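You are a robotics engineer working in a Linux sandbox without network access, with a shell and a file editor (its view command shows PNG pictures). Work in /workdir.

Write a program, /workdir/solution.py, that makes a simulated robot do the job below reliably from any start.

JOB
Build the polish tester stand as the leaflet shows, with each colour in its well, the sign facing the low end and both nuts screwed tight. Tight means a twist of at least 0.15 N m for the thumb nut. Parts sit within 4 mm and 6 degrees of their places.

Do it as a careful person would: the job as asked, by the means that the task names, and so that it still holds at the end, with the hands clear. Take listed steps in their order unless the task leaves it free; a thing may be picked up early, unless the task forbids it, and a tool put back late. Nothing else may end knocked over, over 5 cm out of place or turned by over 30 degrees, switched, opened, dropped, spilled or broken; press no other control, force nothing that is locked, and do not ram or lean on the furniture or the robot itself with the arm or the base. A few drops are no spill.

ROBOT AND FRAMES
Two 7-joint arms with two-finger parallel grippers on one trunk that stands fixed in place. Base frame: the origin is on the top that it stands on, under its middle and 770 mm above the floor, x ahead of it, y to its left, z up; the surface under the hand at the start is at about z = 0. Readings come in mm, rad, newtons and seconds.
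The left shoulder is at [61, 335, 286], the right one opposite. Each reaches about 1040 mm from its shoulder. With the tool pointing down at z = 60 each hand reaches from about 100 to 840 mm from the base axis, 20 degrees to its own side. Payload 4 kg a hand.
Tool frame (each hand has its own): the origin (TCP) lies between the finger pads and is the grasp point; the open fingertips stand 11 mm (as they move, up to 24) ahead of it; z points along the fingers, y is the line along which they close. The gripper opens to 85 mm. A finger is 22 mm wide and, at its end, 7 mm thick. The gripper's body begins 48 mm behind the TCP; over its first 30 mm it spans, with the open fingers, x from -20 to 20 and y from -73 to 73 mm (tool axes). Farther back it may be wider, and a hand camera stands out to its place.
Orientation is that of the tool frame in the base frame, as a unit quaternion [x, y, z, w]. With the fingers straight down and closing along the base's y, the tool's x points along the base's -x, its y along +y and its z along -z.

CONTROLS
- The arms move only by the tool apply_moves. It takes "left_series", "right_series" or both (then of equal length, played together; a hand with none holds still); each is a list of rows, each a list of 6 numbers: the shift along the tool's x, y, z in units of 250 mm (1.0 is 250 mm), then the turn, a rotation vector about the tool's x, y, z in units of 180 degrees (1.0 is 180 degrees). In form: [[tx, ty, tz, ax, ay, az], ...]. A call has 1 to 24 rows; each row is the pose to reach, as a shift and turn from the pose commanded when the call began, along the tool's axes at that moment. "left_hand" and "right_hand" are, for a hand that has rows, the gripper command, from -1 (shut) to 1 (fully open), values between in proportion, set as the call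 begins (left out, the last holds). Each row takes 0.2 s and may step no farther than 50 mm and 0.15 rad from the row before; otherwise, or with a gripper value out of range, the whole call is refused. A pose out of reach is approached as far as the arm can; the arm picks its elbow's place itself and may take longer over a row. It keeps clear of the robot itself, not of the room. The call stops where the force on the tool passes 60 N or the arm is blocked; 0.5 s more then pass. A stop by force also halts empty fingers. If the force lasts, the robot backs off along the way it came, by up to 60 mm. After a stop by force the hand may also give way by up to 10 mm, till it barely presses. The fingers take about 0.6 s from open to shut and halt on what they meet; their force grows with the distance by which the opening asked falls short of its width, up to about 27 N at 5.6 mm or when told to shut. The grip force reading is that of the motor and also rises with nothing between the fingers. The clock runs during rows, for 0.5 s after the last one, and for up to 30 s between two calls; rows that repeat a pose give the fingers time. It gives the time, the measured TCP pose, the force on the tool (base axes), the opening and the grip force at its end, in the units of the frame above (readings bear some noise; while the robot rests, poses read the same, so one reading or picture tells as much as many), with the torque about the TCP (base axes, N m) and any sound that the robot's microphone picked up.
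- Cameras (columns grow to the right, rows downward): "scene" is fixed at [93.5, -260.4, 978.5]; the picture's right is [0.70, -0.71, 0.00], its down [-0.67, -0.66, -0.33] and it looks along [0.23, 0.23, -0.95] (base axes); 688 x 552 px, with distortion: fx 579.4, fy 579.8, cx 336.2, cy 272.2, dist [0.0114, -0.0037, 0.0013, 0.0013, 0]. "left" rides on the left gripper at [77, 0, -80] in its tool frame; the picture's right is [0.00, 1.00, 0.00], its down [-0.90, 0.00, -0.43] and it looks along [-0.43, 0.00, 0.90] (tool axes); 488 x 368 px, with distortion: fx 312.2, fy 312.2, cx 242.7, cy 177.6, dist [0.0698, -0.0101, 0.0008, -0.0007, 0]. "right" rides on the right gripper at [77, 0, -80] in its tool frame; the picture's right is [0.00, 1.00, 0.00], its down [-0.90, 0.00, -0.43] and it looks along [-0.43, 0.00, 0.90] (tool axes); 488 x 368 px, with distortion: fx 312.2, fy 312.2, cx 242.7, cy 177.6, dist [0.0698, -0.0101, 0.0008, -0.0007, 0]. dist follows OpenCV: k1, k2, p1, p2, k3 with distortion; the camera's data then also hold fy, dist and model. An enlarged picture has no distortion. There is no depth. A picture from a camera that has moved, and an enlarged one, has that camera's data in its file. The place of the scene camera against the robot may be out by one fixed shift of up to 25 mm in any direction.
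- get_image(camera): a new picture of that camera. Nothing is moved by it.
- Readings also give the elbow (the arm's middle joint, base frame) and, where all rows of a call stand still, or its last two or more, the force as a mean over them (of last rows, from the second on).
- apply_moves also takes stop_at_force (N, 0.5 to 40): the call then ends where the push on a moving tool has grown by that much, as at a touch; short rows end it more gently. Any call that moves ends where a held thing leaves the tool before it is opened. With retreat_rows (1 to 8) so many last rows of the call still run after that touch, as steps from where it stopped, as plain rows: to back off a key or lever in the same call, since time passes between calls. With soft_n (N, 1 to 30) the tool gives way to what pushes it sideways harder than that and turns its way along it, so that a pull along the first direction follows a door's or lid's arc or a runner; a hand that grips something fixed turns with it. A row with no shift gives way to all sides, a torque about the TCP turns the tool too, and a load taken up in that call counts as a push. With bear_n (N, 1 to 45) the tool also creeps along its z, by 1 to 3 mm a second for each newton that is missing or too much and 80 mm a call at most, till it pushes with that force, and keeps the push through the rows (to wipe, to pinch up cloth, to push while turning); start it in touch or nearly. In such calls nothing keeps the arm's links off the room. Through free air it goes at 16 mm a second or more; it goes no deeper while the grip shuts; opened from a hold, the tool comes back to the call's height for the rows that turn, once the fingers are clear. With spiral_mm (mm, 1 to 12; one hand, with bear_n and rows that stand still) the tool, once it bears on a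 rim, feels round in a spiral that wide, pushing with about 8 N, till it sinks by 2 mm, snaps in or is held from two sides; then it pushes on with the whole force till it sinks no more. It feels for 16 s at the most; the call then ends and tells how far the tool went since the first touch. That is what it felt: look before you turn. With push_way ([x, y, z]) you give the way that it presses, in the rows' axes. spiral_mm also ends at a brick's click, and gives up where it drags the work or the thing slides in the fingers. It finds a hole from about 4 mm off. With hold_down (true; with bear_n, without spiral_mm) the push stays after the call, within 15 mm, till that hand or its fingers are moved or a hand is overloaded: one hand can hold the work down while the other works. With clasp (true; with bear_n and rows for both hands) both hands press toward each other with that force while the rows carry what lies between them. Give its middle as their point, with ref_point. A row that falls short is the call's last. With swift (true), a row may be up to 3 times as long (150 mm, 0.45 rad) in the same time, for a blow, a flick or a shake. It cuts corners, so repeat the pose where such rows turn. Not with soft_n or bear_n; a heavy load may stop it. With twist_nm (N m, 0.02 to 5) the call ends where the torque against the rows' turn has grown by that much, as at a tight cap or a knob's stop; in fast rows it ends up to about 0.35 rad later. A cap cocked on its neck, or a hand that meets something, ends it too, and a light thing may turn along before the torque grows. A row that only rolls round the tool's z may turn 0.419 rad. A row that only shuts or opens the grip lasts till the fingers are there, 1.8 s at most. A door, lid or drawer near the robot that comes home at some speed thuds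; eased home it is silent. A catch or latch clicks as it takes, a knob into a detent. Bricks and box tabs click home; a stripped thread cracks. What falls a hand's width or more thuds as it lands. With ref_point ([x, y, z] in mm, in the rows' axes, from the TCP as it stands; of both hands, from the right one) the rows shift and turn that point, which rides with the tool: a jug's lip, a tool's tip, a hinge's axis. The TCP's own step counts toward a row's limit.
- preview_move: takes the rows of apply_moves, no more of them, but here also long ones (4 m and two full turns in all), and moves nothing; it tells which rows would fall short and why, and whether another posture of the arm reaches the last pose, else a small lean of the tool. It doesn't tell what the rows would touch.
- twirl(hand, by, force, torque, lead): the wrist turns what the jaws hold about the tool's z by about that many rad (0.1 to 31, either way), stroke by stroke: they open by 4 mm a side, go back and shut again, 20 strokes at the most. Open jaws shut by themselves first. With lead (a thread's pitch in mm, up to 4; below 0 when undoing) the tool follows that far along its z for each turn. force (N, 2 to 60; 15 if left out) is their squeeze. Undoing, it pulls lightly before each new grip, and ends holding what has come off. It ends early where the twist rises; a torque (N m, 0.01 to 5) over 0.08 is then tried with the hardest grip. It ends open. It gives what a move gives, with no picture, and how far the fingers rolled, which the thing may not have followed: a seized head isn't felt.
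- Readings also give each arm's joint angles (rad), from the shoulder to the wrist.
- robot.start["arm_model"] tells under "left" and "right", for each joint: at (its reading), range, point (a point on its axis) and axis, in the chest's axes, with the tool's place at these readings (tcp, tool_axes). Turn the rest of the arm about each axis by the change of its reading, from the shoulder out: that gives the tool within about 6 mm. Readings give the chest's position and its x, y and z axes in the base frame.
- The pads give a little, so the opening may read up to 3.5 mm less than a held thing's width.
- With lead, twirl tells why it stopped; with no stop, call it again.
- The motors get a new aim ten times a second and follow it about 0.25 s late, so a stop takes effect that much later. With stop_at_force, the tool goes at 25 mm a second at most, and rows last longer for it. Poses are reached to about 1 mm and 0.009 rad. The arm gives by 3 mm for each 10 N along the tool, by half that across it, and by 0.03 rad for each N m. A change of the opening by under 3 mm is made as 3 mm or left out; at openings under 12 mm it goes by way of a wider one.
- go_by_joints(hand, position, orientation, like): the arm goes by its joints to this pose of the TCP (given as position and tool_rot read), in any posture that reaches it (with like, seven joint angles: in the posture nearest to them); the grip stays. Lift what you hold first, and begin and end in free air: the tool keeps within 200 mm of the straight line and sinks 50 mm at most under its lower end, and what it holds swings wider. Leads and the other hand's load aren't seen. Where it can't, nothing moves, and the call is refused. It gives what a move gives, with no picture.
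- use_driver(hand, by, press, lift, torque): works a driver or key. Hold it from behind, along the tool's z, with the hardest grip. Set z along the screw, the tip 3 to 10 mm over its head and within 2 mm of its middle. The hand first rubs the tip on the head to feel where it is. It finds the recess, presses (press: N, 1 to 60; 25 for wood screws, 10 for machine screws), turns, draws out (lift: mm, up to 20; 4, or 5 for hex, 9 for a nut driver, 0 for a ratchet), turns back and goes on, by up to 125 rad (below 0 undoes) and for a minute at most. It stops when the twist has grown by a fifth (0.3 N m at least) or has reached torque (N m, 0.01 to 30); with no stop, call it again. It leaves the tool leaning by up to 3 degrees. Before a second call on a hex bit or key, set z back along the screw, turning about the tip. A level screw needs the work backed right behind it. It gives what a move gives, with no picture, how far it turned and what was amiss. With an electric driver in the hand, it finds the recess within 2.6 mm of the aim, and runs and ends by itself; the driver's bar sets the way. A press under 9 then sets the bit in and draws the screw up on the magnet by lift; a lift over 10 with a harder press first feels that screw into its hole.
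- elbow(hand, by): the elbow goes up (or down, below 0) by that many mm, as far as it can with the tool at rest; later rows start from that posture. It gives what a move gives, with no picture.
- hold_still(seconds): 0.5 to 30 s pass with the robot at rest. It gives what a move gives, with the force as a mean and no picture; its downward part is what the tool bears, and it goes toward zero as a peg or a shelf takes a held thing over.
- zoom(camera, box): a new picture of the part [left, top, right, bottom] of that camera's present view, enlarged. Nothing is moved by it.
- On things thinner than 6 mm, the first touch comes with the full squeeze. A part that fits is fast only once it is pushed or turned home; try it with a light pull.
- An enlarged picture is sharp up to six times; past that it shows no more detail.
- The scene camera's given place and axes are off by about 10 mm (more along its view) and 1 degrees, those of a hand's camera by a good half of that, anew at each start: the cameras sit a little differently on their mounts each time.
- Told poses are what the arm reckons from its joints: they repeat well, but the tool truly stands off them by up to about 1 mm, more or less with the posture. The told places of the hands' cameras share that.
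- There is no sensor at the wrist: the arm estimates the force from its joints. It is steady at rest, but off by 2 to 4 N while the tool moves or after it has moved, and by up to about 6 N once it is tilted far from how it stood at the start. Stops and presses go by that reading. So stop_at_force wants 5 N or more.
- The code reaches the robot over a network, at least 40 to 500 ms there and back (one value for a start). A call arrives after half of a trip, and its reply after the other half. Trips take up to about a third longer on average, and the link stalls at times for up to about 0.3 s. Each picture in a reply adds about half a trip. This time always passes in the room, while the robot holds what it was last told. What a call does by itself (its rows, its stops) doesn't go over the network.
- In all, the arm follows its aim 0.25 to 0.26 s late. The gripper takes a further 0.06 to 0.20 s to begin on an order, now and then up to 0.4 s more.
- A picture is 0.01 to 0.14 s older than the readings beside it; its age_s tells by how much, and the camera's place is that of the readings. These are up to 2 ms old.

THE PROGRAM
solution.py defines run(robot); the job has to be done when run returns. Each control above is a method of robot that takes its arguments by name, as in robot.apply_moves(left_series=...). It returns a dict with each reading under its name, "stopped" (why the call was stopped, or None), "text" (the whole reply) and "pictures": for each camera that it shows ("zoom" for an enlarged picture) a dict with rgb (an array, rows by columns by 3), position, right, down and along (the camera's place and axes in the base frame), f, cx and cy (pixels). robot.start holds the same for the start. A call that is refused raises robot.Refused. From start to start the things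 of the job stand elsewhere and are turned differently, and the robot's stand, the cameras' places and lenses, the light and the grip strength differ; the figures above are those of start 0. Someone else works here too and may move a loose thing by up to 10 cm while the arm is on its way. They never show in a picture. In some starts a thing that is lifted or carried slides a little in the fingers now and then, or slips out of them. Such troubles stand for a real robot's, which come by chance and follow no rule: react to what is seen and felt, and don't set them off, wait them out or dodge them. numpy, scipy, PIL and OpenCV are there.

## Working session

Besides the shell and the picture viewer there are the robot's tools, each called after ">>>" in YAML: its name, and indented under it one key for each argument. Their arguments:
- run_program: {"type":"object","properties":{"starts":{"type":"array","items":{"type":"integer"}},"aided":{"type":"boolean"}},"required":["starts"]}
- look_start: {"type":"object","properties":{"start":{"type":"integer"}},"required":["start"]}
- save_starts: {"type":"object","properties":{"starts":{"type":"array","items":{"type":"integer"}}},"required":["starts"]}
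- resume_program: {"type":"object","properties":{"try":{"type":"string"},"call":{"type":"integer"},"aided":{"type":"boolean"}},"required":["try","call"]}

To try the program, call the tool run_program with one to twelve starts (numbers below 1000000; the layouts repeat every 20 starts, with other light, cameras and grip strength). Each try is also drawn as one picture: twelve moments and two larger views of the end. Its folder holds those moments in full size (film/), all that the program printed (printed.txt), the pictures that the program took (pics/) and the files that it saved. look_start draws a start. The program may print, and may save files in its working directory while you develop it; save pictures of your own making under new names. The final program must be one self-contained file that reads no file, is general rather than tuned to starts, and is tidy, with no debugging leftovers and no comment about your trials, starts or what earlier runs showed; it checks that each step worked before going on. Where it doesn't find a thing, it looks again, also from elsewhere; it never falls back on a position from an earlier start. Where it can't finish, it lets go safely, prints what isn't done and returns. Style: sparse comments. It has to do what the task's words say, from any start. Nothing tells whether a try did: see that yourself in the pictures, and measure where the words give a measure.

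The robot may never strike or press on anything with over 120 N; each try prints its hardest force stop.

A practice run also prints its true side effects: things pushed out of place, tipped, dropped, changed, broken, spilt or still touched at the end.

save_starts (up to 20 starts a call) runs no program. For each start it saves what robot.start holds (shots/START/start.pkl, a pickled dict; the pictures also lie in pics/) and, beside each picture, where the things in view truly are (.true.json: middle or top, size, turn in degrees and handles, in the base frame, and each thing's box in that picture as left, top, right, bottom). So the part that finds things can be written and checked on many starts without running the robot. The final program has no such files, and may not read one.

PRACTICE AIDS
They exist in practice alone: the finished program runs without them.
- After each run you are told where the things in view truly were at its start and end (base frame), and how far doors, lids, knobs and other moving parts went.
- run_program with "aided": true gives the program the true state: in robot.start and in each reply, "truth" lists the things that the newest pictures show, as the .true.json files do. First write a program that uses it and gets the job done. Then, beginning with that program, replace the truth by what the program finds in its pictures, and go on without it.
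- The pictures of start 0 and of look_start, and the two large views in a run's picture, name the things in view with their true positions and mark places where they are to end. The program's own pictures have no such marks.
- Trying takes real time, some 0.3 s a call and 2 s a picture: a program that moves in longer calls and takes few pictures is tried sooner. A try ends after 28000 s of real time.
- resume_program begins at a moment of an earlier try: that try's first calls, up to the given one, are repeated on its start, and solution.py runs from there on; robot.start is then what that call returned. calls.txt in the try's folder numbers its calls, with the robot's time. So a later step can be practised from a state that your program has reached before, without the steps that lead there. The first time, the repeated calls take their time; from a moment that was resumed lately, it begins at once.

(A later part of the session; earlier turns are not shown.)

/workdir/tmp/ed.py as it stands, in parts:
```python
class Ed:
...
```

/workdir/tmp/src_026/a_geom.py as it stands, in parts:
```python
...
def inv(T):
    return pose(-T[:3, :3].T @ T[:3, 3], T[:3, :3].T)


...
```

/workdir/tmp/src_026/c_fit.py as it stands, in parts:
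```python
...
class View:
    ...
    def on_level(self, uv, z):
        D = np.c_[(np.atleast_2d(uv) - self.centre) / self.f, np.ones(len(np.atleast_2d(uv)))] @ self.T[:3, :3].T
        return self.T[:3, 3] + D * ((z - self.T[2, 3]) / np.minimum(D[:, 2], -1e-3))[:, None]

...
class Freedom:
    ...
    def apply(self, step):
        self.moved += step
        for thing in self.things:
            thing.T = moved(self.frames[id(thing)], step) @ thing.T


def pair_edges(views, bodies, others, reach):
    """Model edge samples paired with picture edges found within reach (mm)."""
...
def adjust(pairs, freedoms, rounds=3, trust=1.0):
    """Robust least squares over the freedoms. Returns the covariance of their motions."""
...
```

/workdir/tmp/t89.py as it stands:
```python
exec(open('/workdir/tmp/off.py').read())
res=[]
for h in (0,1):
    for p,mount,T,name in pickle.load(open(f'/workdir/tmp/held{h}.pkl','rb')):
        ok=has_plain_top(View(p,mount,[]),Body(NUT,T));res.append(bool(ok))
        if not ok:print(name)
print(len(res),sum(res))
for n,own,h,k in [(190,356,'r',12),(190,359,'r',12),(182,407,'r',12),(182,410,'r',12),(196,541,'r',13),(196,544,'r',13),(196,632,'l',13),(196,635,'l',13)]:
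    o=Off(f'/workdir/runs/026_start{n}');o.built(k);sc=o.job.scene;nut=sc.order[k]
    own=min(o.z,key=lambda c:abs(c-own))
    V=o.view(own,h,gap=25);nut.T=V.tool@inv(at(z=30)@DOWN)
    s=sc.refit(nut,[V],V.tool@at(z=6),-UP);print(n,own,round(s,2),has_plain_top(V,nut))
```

```bash
cd /workdir && grep -n "= fit(\|return fit(\|= adjust(\|(fit(" src/*.py; cat src/b_shapes.py | sed -n 1,214p; sed -n 1,214p src/d_find.py
```

```text
src/c_fit.py:169:        covariance = adjust(pair_edges(views, bodies, others, reach), freedoms)


# ---------------------------------------------------------------- shapes (mm, origin under the part)

def box(x0, x1, y0, y1, z0, z1):
    return np.array([[x0, y0, z0], [x1, y1, z1]], float)


def mirrored(*boxes):
    return list(boxes) + [box(-b[1, 0], -b[0, 0], b[0, 1], b[1, 1], b[0, 2], b[1, 2]) for b in boxes]


def box_distance(P, B):
    """Signed distance of points (..., 3) from boxes (m, 2, 3), as (..., m)."""
    d = np.abs(P[..., None, :] - B.mean(1)) - (B[:, 1] - B[:, 0]) / 2
    return np.linalg.norm(np.maximum(d, 0), axis=-1) + np.minimum(d.max(-1), 0)


def ring(n):
    a = np.arange(n) * 2 * np.pi / n
    return np.c_[np.cos(a), np.sin(a), np.zeros(n)]


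class Shape:
    """Boxes, solids turned about an upright axis (x, y, [(radius, z), ...]) and round holes (x, y, z, radius, facing)."""

    def __init__(self, boxes=(), turned=(), holes=()):
        self.boxes = np.array(boxes, float).reshape(-1, 2, 3)
        self.turned = [(np.array([x, y, 0.0]), np.array(p, float)) for x, y, p in turned]
        self.holes = holes
        drums = [(c[0], c[1], (a[0] + b[0]) / 2, a[1], b[1]) for c, p in self.turned for a, b in zip(p, p[1:]) if b[1] > a[1]]
        self.drums = np.array(drums, float).reshape(-1, 5)
        self.hull = np.array([*self.boxes, *(box(x - r, x + r, y - r, y + r, a, b) for x, y, r, a, b in drums)])
        self.lo, self.hi = self.hull[:, 0].min(0), self.hull[:, 1].max(0)
        self.middle, self.radius = (self.lo + self.hi) / 2, np.linalg.norm(self.hi - self.lo) / 2

    def distance(self, P):
        x, y, r, a, b = self.drums.T
        u, v = np.hypot(P[..., :1] - x, P[..., 1:2] - y) - r, np.abs(P[..., 2:] - (a + b) / 2) - (b - a) / 2
        d = np.hypot(np.maximum(u, 0), np.maximum(v, 0)) + np.minimum(np.maximum(u, v), 0)
        return np.concatenate([box_distance(P, self.boxes), d], -1).min(-1)

    @cached_property
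    def edges(self):
        """Samples of the edges: place, direction and the normals of the two faces that meet there."""
        out, E = [], np.eye(3)
        for b in self.boxes:
            for k in range(3):
                i, j = (k + 1) % 3, (k + 2) % 3
                n = max(1, int((b[1, k] - b[0, k] - 2) / min(3, (b[1, k] - b[0, k]) / 5 + 0.5)))
                for si, sj in ((0, 0), (0, 1), (1, 0), (1, 1)):
                    P = np.zeros((n, 3))
                    P[:, k] = b[0, k] + 1 + (np.arange(n) + 0.5) / n * (b[1, k] - b[0, k] - 2)
                    P[:, i], P[:, j] = b[si, i], b[sj, j]
                    u, v = E[i] * (2 * si - 1), E[j] * (2 * sj - 1)
                    free = np.all([self.distance(P + 0.2 * w) > 0 for w in (u + v, u - v, v - u)], 0)
                    out += [(p, E[k], u, v) for p in P[free]]
        for x, y, z, r, facing in self.holes:
            out += [((x, y, z) + r * d, np.cross(UP, d), facing * UP, -d) for d in ring(int(16 + r))]
        for c, profile in self.turned:
            normals = self.profile_normals(profile)
            for (r, z), a, b in zip(profile[1:], normals, normals[1:]):
                out += [(c + r * d + z * UP, np.cross(UP, d), a[0] * d + a[1] * UP, b[0] * d + b[1] * UP) for d in ring(int(12 + 2 * r))]
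        return np.array(out)

    @staticmethod
    def profile_normals(profile):
        d = np.diff(profile, axis=0)
        return unit(np.c_[d[:, 1], -d[:, 0]])

    def outline(self, eye):
        """Edge samples that face an eye (in the shape's frame), the flanks of turned solids included."""
        E = self.edges
        facing = np.einsum("nkj,nj->nk", E[:, 2:], unit(eye - E[:, 0]))
        sharp = np.sum(E[:, 2] * E[:, 3], 1) < 0.65
        out = [E[(facing.max(1) > 0.05) & (sharp | (facing.min(1) < 0.05))]]
        for c, profile in self.turned:
            e = eye - c
            for a, b, n in zip(profile, profile[1:], self.profile_normals(profile)):
                cos = (a[0] * n[0] - (e[2] - a[1]) * n[1]) / (np.hypot(e[0], e[1]) * n[0] + 1e-9)
                if abs(cos) < 0.97 and b[1] - a[1] > 2:
                    k = int(np.linalg.norm(b - a) / 1.5)
                    S = a + (b - a) * ((np.arange(k) + 0.5) / k)[:, None]
                    for sign in (-1, 1):
                        angle = np.arctan2(e[1], e[0]) + sign * np.arccos(cos)
                        d = np.array([np.cos(angle), np.sin(angle), 0])
                        along, normal = unit((b - a)[0] * d + (b - a)[1] * UP), n[0] * d + n[1] * UP
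                        out.append(np.array([(c + r * d + z * UP, along, normal, normal) for r, z in S]))
        return np.concatenate(out)

    def hides(self, P, eye, grow=0.0):
        """Whether the shape stands between each point and the eye, all in its own frame."""
        D = eye - P
        D[np.abs(D) < 1e-6] = 1e-6
        hidden = np.zeros(len(P), bool)
        if len(self.boxes):
            a = (self.boxes[:, 0] - grow - P[:, None]) / D[:, None]
            b = (self.boxes[:, 1] + grow - P[:, None]) / D[:, None]
            near, far = np.minimum(a, b).max(-1), np.maximum(a, b).min(-1)
            hidden |= (np.minimum(far, 1) > np.maximum(near, 0)).any(1)
        for x, y, r, z0, z1 in self.drums:
            Q, DD = P[:, :2] - (x, y), (D[:, :2] ** 2).sum(1)
            mid = -(Q * D[:, :2]).sum(1) / DD
            half = np.sqrt(np.maximum(mid ** 2 - ((Q ** 2).sum(1) - (r + grow) ** 2) / DD, 0))
            a, b = (z0 - grow - P[:, 2]) / D[:, 2], (z1 + grow - P[:, 2]) / D[:, 2]
            hidden |= np.minimum(np.minimum(mid + half, np.maximum(a, b)), 1) > np.maximum(np.maximum(mid - half, np.minimum(a, b)), 0)
        return hidden

    def silhouette(self):
        """Sets of points whose convex hulls together make up the shape."""
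        corners = [np.array(np.meshgrid(*b.T)).reshape(3, -1).T for b in self.boxes]
        return corners + [np.r_[(x, y, a) + r * ring(10), (x, y, b) + r * ring(10)] for x, y, r, a, b in self.drums]

    @cached_property
    def skin(self):
        """Points spread just under the surface."""
        P = qmc.Halton(3, scramble=False).random(6000) * (self.hi - self.lo) + self.lo
        depth = -self.distance(P)
        return P[(depth > 1.5) & (depth < 5)][:70]


SPAN = 74.0          # slots, pegs and studs lie this far to each side of the stand's middle
WELLS, WELL_Z = (-45.0, 0.0, 45.0), 3.0
PEG_Y, STEP_Z = (-43.0, 9.0), (34.0, 68.0)
NOTCH_Y, NOTCH_Z, POST_Y, POST_Z, STUD_Z = 26.0, 40.7, 55.0, 150.0, 169.2
FLOOR_Z, RAIL_Z, BOARD_Z = 14.0, 28.0, 8.0

BASE = Shape([box(-99.3, 99.3, -81.4, 81.4, 0, 13.2)] + mirrored(
    box(59.6, 68.7, -75.8, 75.8, 13, RAIL_Z), box(79.4, 88.4, -75.8, 75.8, 13, RAIL_Z),
    box(68.7, 79.4, -75.8, -67.2, 13, RAIL_Z), box(68.7, 79.4, 67.2, 75.8, 13, RAIL_Z)))
SIDE = Shape(
    [box(-5, 5, -67, -17, 0, STEP_Z[0]), box(-5, 5, -17, 21.6, 0, STEP_Z[1]), box(-5, 5, 21.6, 30.4, 0, NOTCH_Z),
     box(-5, 5, 30.4, 43, 0, STEP_Z[1]), box(-5, 5, 43, 67, 0, POST_Z)],
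    [(0, y, [(3.5, z), (3.5, z + 12.2), (2.3, z + 14.4), (0, z + 14.4)]) for y, z in zip(PEG_Y, STEP_Z)]
    + [(0, POST_Y, [(3, POST_Z), (3, STUD_Z - 1), (2, STUD_Z), (0, STUD_Z)])])
BRACE = Shape([box(-88, 88, -4, 4, 8.2, 35), box(-68.3, 68.3, -4, 4, 0, 8.2)] + mirrored(box(79.7, 88, -4, 4, 0, 8.2)))
TRAY = Shape([box(-87, 87, -22, 22, 0, 15)],
             holes=[(x, 0, 15, 16.2, 1) for x in WELLS] + [(x, 0, z, 4, f) for x in (-SPAN, SPAN) for z, f in ((15, 1), (0, -1))])
SIGN = Shape([box(-87, 87, -11, 11, 0, 8), box(-40.2, 40.2, -4, 4, 8, 56)], holes=[(x, 0, 8, 4, 1) for x in (-SPAN, SPAN)])
BOTTLE = Shape(turned=[(0, 0, [(0, 0), (14.2, 0), (15.5, 1.5), (15.5, 29), (14.8, 32.5), (12.8, 35.8), (9.5, 38), (7, 38.5),
                               (7, 40), (9.2, 40), (8.8, 72), (0, 72)])])
NUT = Shape(turned=[(0, 0, [(0, 0), (7.8, 0), (7.8, 3), (12.6, 6), (12.8, 15), (10.8, 19.5), (0, 19.5)])], holes=[(0, 0, 0, 3.8, -1)])

BOARDS = Shape([box(-100, 100, -140, 140, 0, BOARD_Z)]), Shape([box(-120, 120, -130, 130, 0, BOARD_Z)])
LEAFLET = Shape([box(-210, 210, 0, 320, 0, 6)])
RACKS = {SIDE: Shape(mirrored(box(6, 14, -67, 67, 0, 13))),
         BRACE: Shape(mirrored(box(24, 56, 4.5, 14, 0, 13), box(24, 56, -14, -4.5, 0, 13)))}

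HAND = Shape([box(-22, 22, -66, 66, -95, -48), box(55, 100, -22, 22, -108, -66), box(-66, 0, -24, 24, -122, -70)],
             [(0, 0, [(0, -320), (46, -320), (46, -85), (0, -85)])])
LINK = Shape(turned=[(0, 0, [(0, -50), (55, -50), (55, 390), (0, 390)])])
SHOULDER_POST = Shape(turned=[(0, 0, [(0, 0), (58, 0), (58, 190), (52, 190), (52, 350), (0, 350)])])
SHOULDER = Shape(turned=[(0, 0, [(0, -72), (46, -72), (46, 72), (0, 72)])])
MAST = Shape([box(-100, 88, -55, 55, 0, 110), box(-300, 15, -20, 20, 0, 1000)])
CLUTTER = Shape([box(-900, 900, 140, 600, 0, 345), box(-900, 900, 235, 600, 0, 620)])     # past a board's edge, at the table's ends
SHELF = Shape([box(-900, 240, -400, 400, 785, 1100)])
WALL = Shape([box(-900, 900, 0, 300, 0, 1000)])

# The ways a thing can lie on a level top, the usual one first.
UPRIGHT, QUARTER = np.eye(4), np.pi / 2
RESTS = {SIDE: [UPRIGHT, ry(QUARTER), ry(-QUARTER)],
         BRACE: [UPRIGHT, rx(QUARTER)],
         TRAY: [UPRIGHT, rx(QUARTER), rx(np.pi)],
         SIGN: [UPRIGHT, rx(rad(-98)), rx(rad(98))],
         BOTTLE: [UPRIGHT, ry(QUARTER), ry(rad(70)), ry(rad(50))],
         NUT: [UPRIGHT, ry(QUARTER), ry(np.pi)]}
# The ways in which it may be set down to be taken anew.
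STANCES = {shape: rests if shape in (SIDE, SIGN) else [UPRIGHT, ry(QUARTER)] for shape, rests in RESTS.items()}
ROUND, PLATES = (BOTTLE, NUT), (BASE, LEAFLET, *BOARDS)


def resting(shape, R):
    """The pose in which the shape, turned by R, rests on z = 0 with its middle over the origin."""
    x, y, _ = place(R, shape.middle)
    return at(-x, -y, -carry(R, shape.edges[:, 0])[:, 2].min()) @ R


def nearest_twin(shape, T, like):
    """Of the poses that look the same as T, the one nearest to another."""
    M = T[:3, :3].T @ like[:3, :3]
    a = np.arctan2(M[1, 0] - M[0, 1], M[0, 0] + M[1, 1])
    return T if shape is SIDE else T @ rz(a if shape in ROUND else np.pi * (abs(a) > QUARTER))


class Body:
    """A shape at pose T, which is None while its place isn't known. A part's slot is where it belongs in the base's frame."""

    def __init__(self, shape, T=None, colour=None, name=None):
        self.shape, self.T, self.colour, self.name = shape, T, colour, name
        self.slot, self.mates, self.last, self.strokes = UPRIGHT, [], None, 0

    @property
    def middle(self):
        return place(self.T, self.shape.middle)

    @property
    def frame(self):
        """Level axes at the body's middle."""
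        return pose(self.middle)

    @property
    def points(self):
        return carry(self.T, self.shape.edges[:, 0])

    @property
    def heights(self):
        z = self.points[:, 2]
        return z.min(), z.max()

    def gap_to(self, P):
        return self.shape.distance(carry(inv(self.T), P)).min()

    def forget(self):
        self.last, self.T = self.middle, None


# ---------------------------------------------------------------- finding things by their colours

# Each colour as it looks beside wood of colour WOOD: two shades that it ranges between, and how far it strays from them.
WOOD = (195, 150, 98)
PALETTE = {"wood": ((200, 160, 111), (170, 124, 76), 0.028), "board": ((206, 187, 152), (137, 112, 84), 0.028),
           "white": ((232, 230, 225), (180, 171, 157), 0.028),
           "brown": ((150, 98, 66), (108, 65, 38), 0.036), "pink": ((224, 194, 195), (134, 94, 97), 0.023),
           "black": ((92, 93, 95), (22, 18, 15), 0.055), "gold": ((156, 105, 29), (125, 74, 9), 0.055),
           "red": ((135, 58, 47), (151, 26, 26), 0.064), "orange": ((190, 104, 58), (183, 76, 22), 0.05),
           "yellow": ((172, 143, 62), (178, 140, 25), 0.055), "green": ((80, 100, 62), (60, 115, 63), 0.075),
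           "blue": ((70, 80, 100), (48, 76, 130), 0.057), "purple": ((104, 74, 100), (88, 50, 110), 0.065)}


def tone(rgb):
    """Brightness and two colour ratios."""
    return np.log(np.asarray(rgb, np.float32) + 10) @ np.array([[0.1, 1, 0], [0.1, -1, 1], [0.1, 0, -1]], np.float32)


def wood_tone(view, guess, steady):
    """The tone of the table's wood in a picture. With steady, only its brightness may differ from the guess."""
    F = tone(cv2.blur(view.rgb, (3, 3))[::4, ::4]).reshape(-1, 3)
    for width in (0.08, 0.08) if steady else (0.2, 0.12, 0.08):
        like = F[(np.linalg.norm((F - guess)[:, 1:], axis=1) < width) & (np.abs(F[:, 0] - guess[0]) < 0.15)]
        if len(like) > 300:
            guess = np.r_[np.median(like[:, 0]), guess[1:]] if steady else np.median(like, 0)
    return guess


def colour_odds(rgb, wood):
    """For each colour of the palette, the chance that these pixels show it."""
    F = tone(rgb) - np.float32(wood) + tone(WOOD)
    odds = {}
    for name, (a, b, stray) in PALETTE.items():
        D, along = F - tone(a), tone(b) - tone(a)
        length = float(np.linalg.norm(along))
        t = D @ (along / length)
        far = np.einsum("...k,...k", D, D) - t * t + (t - np.clip(t, 0, length)) ** 2
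        odds[name] = 1 / np.square(np.square(1 + far / (5 * stray ** 2))) / (stray ** 2 * (length + 2.5 * stray))
    odds["black"] += 3 * np.clip((tone((55, 55, 55))[0] - F[..., 0]) / 0.1, 0, 1)
    total = sum(odds.values()) + 0.3
    return {name: p / total for name, p in odds.items()}


def odds_of(view):
    if view.odds is None:
        view.odds = colour_odds(cv2.GaussianBlur(view.rgb, (0, 0), 0.7), view.wood)
    return view.odds


def clear_of(view, bodies):
    """A picture that is 0 where these bodies or the arms stand and 1 elsewhere."""
    mask = np.ones(view.rgb.shape[:2], np.uint8)
    for body in [*bodies, *view.blinds]:
        for corners in body.shape.silhouette():
            P = carry(body.T, corners)
            if view.pixel(P).max() * view.f > 20:
                cv2.fillConvexPoly(mask, cv2.convexHull(np.rint(np.clip(view.project(P), -1e5, 1e5)).astype(np.int32)), 0)
    return cv2.erode(mask, np.ones((3, 3), np.uint8)).astype(np.float32)


class Evidence:
    """The chance of each colour on level planes over a part of the table, from several views, known bodies left out."""

    def __init__(self, views, lo, hi, cell, known):
        self.views, self.lo, self.cell = views, np.asarray(lo, float), cell
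        self.size = tuple(np.ceil((np.asarray(hi) - lo) / cell).astype(int) + 1)
        self.masks = [clear_of(v, known) for v in views]
        self.pictures, self.levels = {}, {}

    def warped(self, pictures, z):
        total = np.zeros(self.size[::-1], np.float32)
        for view, picture in zip(self.views, pictures):
            K = np.array([[view.f, 0, view.centre[0]], [0, view.f, view.centre[1]], [0, 0, 1]])
            H = K @ inv(view.T)[:3] @ np.array([[self.cell, 0, self.lo[0]], [0, self.cell, self.lo[1]], [0, 0, z], [0, 0, 1]])
            total += cv2.warpPerspective(picture, H, self.size, flags=cv2.INTER_LINEAR | cv2.WARP_INVERSE_MAP)
        return total

    def level(self, colour, z):
        z = round(z / 5) * 5
        if colour not in self.pictures:
            self.pictures[colour] = [odds_of(v)[colour] * m for v, m in zip(self.views, self.masks)]
        if z not in self.levels:
            self.levels[z] = self.warped(self.masks, z) + 0.15
        if (colour, z) not in self.levels:
            self.levels[colour, z] = (self.warped(self.pictures[colour], z) + 0.03) / self.levels[z]
        return self.levels[colour, z]


def border(points, offset, count=32):
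    """Level points spread along the outline of some points, so far outside it."""
    corners = cv2.convexHull(points[:, :2].astype(np.float32))[:, 0]
    rim = np.concatenate([np.linspace(a, b, 2 + int(np.linalg.norm(b - a)))[:-1] + offset * unit((b - a)[::-1] * (1, -1))
                          for a, b in zip(corners, np.roll(corners, -1, 0))])
    return np.c_[rim[np.linspace(0, len(rim), count, endpoint=False).astype(int)], np.zeros(count)]


def patches_of(body):
    """The colours that a body shows, each with points where it does."""
    shape, P = body.shape, body.shape.skin
    if shape in PLATES:
        P = border(shape.edges[:, 0], -8, 48) + shape.boxes[0, 1, 2] * UP
    patches = [(body.colour, P)]
    if shape is BOTTLE:
        patches = [(body.colour, P[P[:, 2] < 34]), ("white", P[P[:, 2] > 42])]
    return [(colour, carry(body.T, P)) for colour, P in patches]


def pattern(bodies):
    """The bodies' coloured patches, then a ring of points round the first body where its colour should have ended."""
    first, edge = bodies[0], bodies[0].shape.edges[:, 0]
    if first.shape in PLATES:
        around = carry(first.T, border(edge, 8, 48) + first.shape.boxes[0, 1, 2] * UP)
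    else:
        around = border(carry(first.T, edge), 7) + (first.heights[0] + 6) * UP
    return [patch for b in bodies for patch in patches_of(b)] + [(first.colour, around)]


def search(views, bodies, headings, lo, hi, known=(), cell=4.0, count=2):
    """The likeliest places between lo and hi for a group of bodies that is given at the origin, as (score, motion)."""
    patches = pattern(bodies)
    pad = int(max(np.linalg.norm(P[:, :2], axis=1).max() for _, P in patches) / cell) + 2
    evidence = Evidence(views, np.asarray(lo) - pad * cell, np.asarray(hi) + pad * cell, cell, known)
    layers = [[evidence.level(colour, z) for z in P[:, 2]] for colour, P in patches]
    nx, ny = np.array(evidence.size) - 2 * pad
    best, facing = np.full((ny, nx), -1, np.float32), np.zeros((ny, nx))
    for a in headings:
        means = np.zeros((len(patches), ny, nx), np.float32)
        for mean, (_, P), levels in zip(means, patches, layers):
            for (i, j), level in zip(np.rint(carry(rz(a), P)[:, :2] / cell).astype(int) + pad, levels):
                cv2.scaleAdd(level[j:j + ny, i:i + nx], 1 / len(P), mean, mean)
        score = means[:-1].prod(0) ** (1 / (len(means) - 1)) * (1 - 0.8 * means[-1])
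        facing[score > best] = a
        best = np.maximum(best, score)
    found, r = [], int(max(22, bodies[0].shape.radius / 2) / cell)
    for _ in range(count):
        j, i = np.unravel_index(best.argmax(), best.shape)
        found.append((float(best[j, i]), at(lo[0] + i * cell, lo[1] + j * cell) @ rz(facing[j, i])))
        best[max(j - r, 0):j + r + 1, max(i - r, 0):i + r + 1] = -1
    return found


def headings_for(shape, rest):
    level = abs(rest[2, 2]) > 0.99
    if shape in ROUND and level:
        return [0.0]
    return np.arange(0, np.pi if level and shape in (BASE, TRAY, BRACE, SIGN) else 2 * np.pi, min(0.25, 7 / shape.radius))


def presence(view, body, others):
    """How much of its colour a body shows where it is thought to be. None if too little of it is in view."""
    colour, P = patches_of(body)[0]
    seen = view.sees(P, others, border=8)
    return float(sample(odds_of(view)[colour], view.project(P[seen])).mean()) if seen.mean() > 0.45 else None


def guess_poses(views, part, known, near, count=4):
    """Poses, of any turn, in which a part fills the space near a point where the pictures show its colour and no known body does."""
    cell, shape, rng = 4.0, part.shape, np.random.default_rng(0)
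    lo, size = np.r_[near[:2] - 180, -2 * cell], np.array([91, 91, 56])
    P = lo + cell * np.indices(size).reshape(3, -1).T
    solid = P[:, 2] < -1
    for body in known:
        close = np.linalg.norm(P - body.middle, axis=1) < body.shape.radius
        solid[close] |= body.shape.distance(carry(inv(body.T), P[close])) < -1.5
    patches, spaces = patches_of(Body(shape, UPRIGHT, part.colour)), []
    seen = [view.sees(P, [b for b in known if b.colour]) for view in views]
    for colour, _ in patches:
        votes = np.zeros(len(P), np.float32)
        for view, shown in zip(views, seen):
            vote = (np.minimum(2 * odds_of(view)[colour], 1) - 0.5) * clear_of(view, [b for b in known if b.colour == colour])
            votes[shown] += sample(vote, view.project(P[shown]))
        spaces.append(np.where(solid, -len(views), votes).reshape(size))
    points = [np.r_[Q, rim] for (_, Q), rim in zip(patches, rims_of(shape))]

    def score(R, p):
        cells = [np.clip(np.rint((Q @ R.transpose(0, 2, 1) + p[:, None] - lo) / cell), 0, size - 1).astype(int) for Q in points]
        return sum(space[c[..., 0], c[..., 1], c[..., 2]].mean(1) * weight for space, c, weight in zip(spaces, cells, (1, 0.5)))

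    likely = np.maximum(uniform_filter(spaces[0], 2).ravel(), 1e-3).astype(float) ** 4
    R = Rotation.random(40000, rng).as_matrix()
    p = rng.choice(P, len(R), p=likely / likely.sum()) - np.einsum("nij,nj->ni", R, rng.choice(points[0], len(R)))
    for spread, keep in zip(np.geomspace(12, 1.5, 14), np.geomspace(600, 150, 14).astype(int)):
        best = np.argsort(-score(R, p))[:keep]
        R, p = R[best, None], p[best, None]
        jitter = rng.normal(size=(2, keep, 30, 3)) * (np.arange(30) > 0)[:, None] * spread
        turned = turn(jitter[0].reshape(-1, 3) / shape.radius).reshape(keep, 30, 3, 3) @ R
        p = p + (R - turned) @ shape.middle + jitter[1] / 2
        pick = score(turned.reshape(-1, 3, 3), p.reshape(-1, 3)).reshape(keep, 30).argmax(1)
        R, p = turned[np.arange(keep), pick], p[np.arange(keep), pick]
    poses = []
    for k in np.argsort(-score(R, p)):
        T = pose(p[k], R[k])
        if len(poses) < count and all(np.dot(apart(other, nearest_twin(shape, T, other)), (1, shape.radius)) > 14 for other in poses):
            poses.append(T)
    return poses


def rims_of(shape):
    """Points just inside a shape's edges, for each of its patches."""
    E = shape.edges[::1 + len(shape.edges) // 70]
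    P = E[:, 0] - 1.2 * (E[:, 2] + E[:, 3])
    return [P[P[:, 2] < 34], P[P[:, 2] > 42]] if shape is BOTTLE else [P]


def sheet(view, T, us, vs):
    """The picture's colours on a grid in the plane z = 0 of a frame, a row for each v."""
    P = carry(T, np.stack([*np.meshgrid(us, vs), np.zeros((len(vs), len(us)))], -1))
    return sample(view.rgb.astype(np.float32), view.project(P)), P


def gold_strip(view, T):
    """How much yellower the middle of the base's -y edge is than the rest of that edge."""
```

```bash
cd /workdir && python3 - <<'E'
exec(open('tmp/ed.py').read())
with Ed('src/c_fit.py') as r:
    r("""    def on_level(self, uv, z):
        D = np.c_[(np.atleast_2d(uv) - self.centre) / self.f, np.ones(len(np.atleast_2d(uv)))] @ self.T[:3, :3].T
        return self.T[:3, 3] + D * ((z - self.T[2, 3]) / np.minimum(D[:, 2], -1e-3))[:, None]

""","")
    r('''    """Robust least squares over the freedoms. Returns the covariance of their motions."""
    prior = np.concatenate([f.spread for f in freedoms]) ** -2.0
    H = np.diag(prior)
''','''    """Robust least squares over the freedoms."""
    prior = np.concatenate([f.spread for f in freedoms]) ** -2.0
''')
    r("""            f.apply(step)
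    return np.linalg.inv(H)
""","""            f.apply(step)
""")
    r("""        covariance = adjust(pair_edges(views, bodies, others, reach), freedoms)
    return covariance
""","""        adjust(pair_edges(views, bodies, others, reach), freedoms)
""")
with Ed('src/a_geom.py') as r:
    r("from collections import Counter\n",'''"""Builds the polish tester stand in the leaflet's order.

The parts are found by their colours and measured by fitting their edges in the hand cameras' pictures.
One hand fits each part by sight and touch while the other watches, and each step is checked before the next.
"""
from collections import Counter
''')
E
python3 build.py final && python3 tmp/t88.py | head -3 && python3 tmp/t89.py | tail -9 && cp solution.py tmp/solution_027.py && rm -rf tmp/src_027 && cp -r src tmp/src_027; grep -c hooks solution.py
```

```text
True [ 285.39 -120.76   14.69]
97 0.80 True tool (-18.0 -0.2 -69.7 | 0.1 -0.3 0.3) 0.57 (-8.3 -1.5 -0.8 | -0.5 -1.1 0.3) (-7.8 -1.3 71.2 | -0.4 -0.8 0.0) 72.5 slack 0.46 room -5.2 2.1
True [ 285.78 -120.55   15.03]
182 177
190 356 0.59 False
190 359 0.65 False
182 407 0.48 False
182 410 0.41 False
196 541 0.64 False
196 544 0.66 False
196 632 0.58 False
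196 635 0.56 False
0
```

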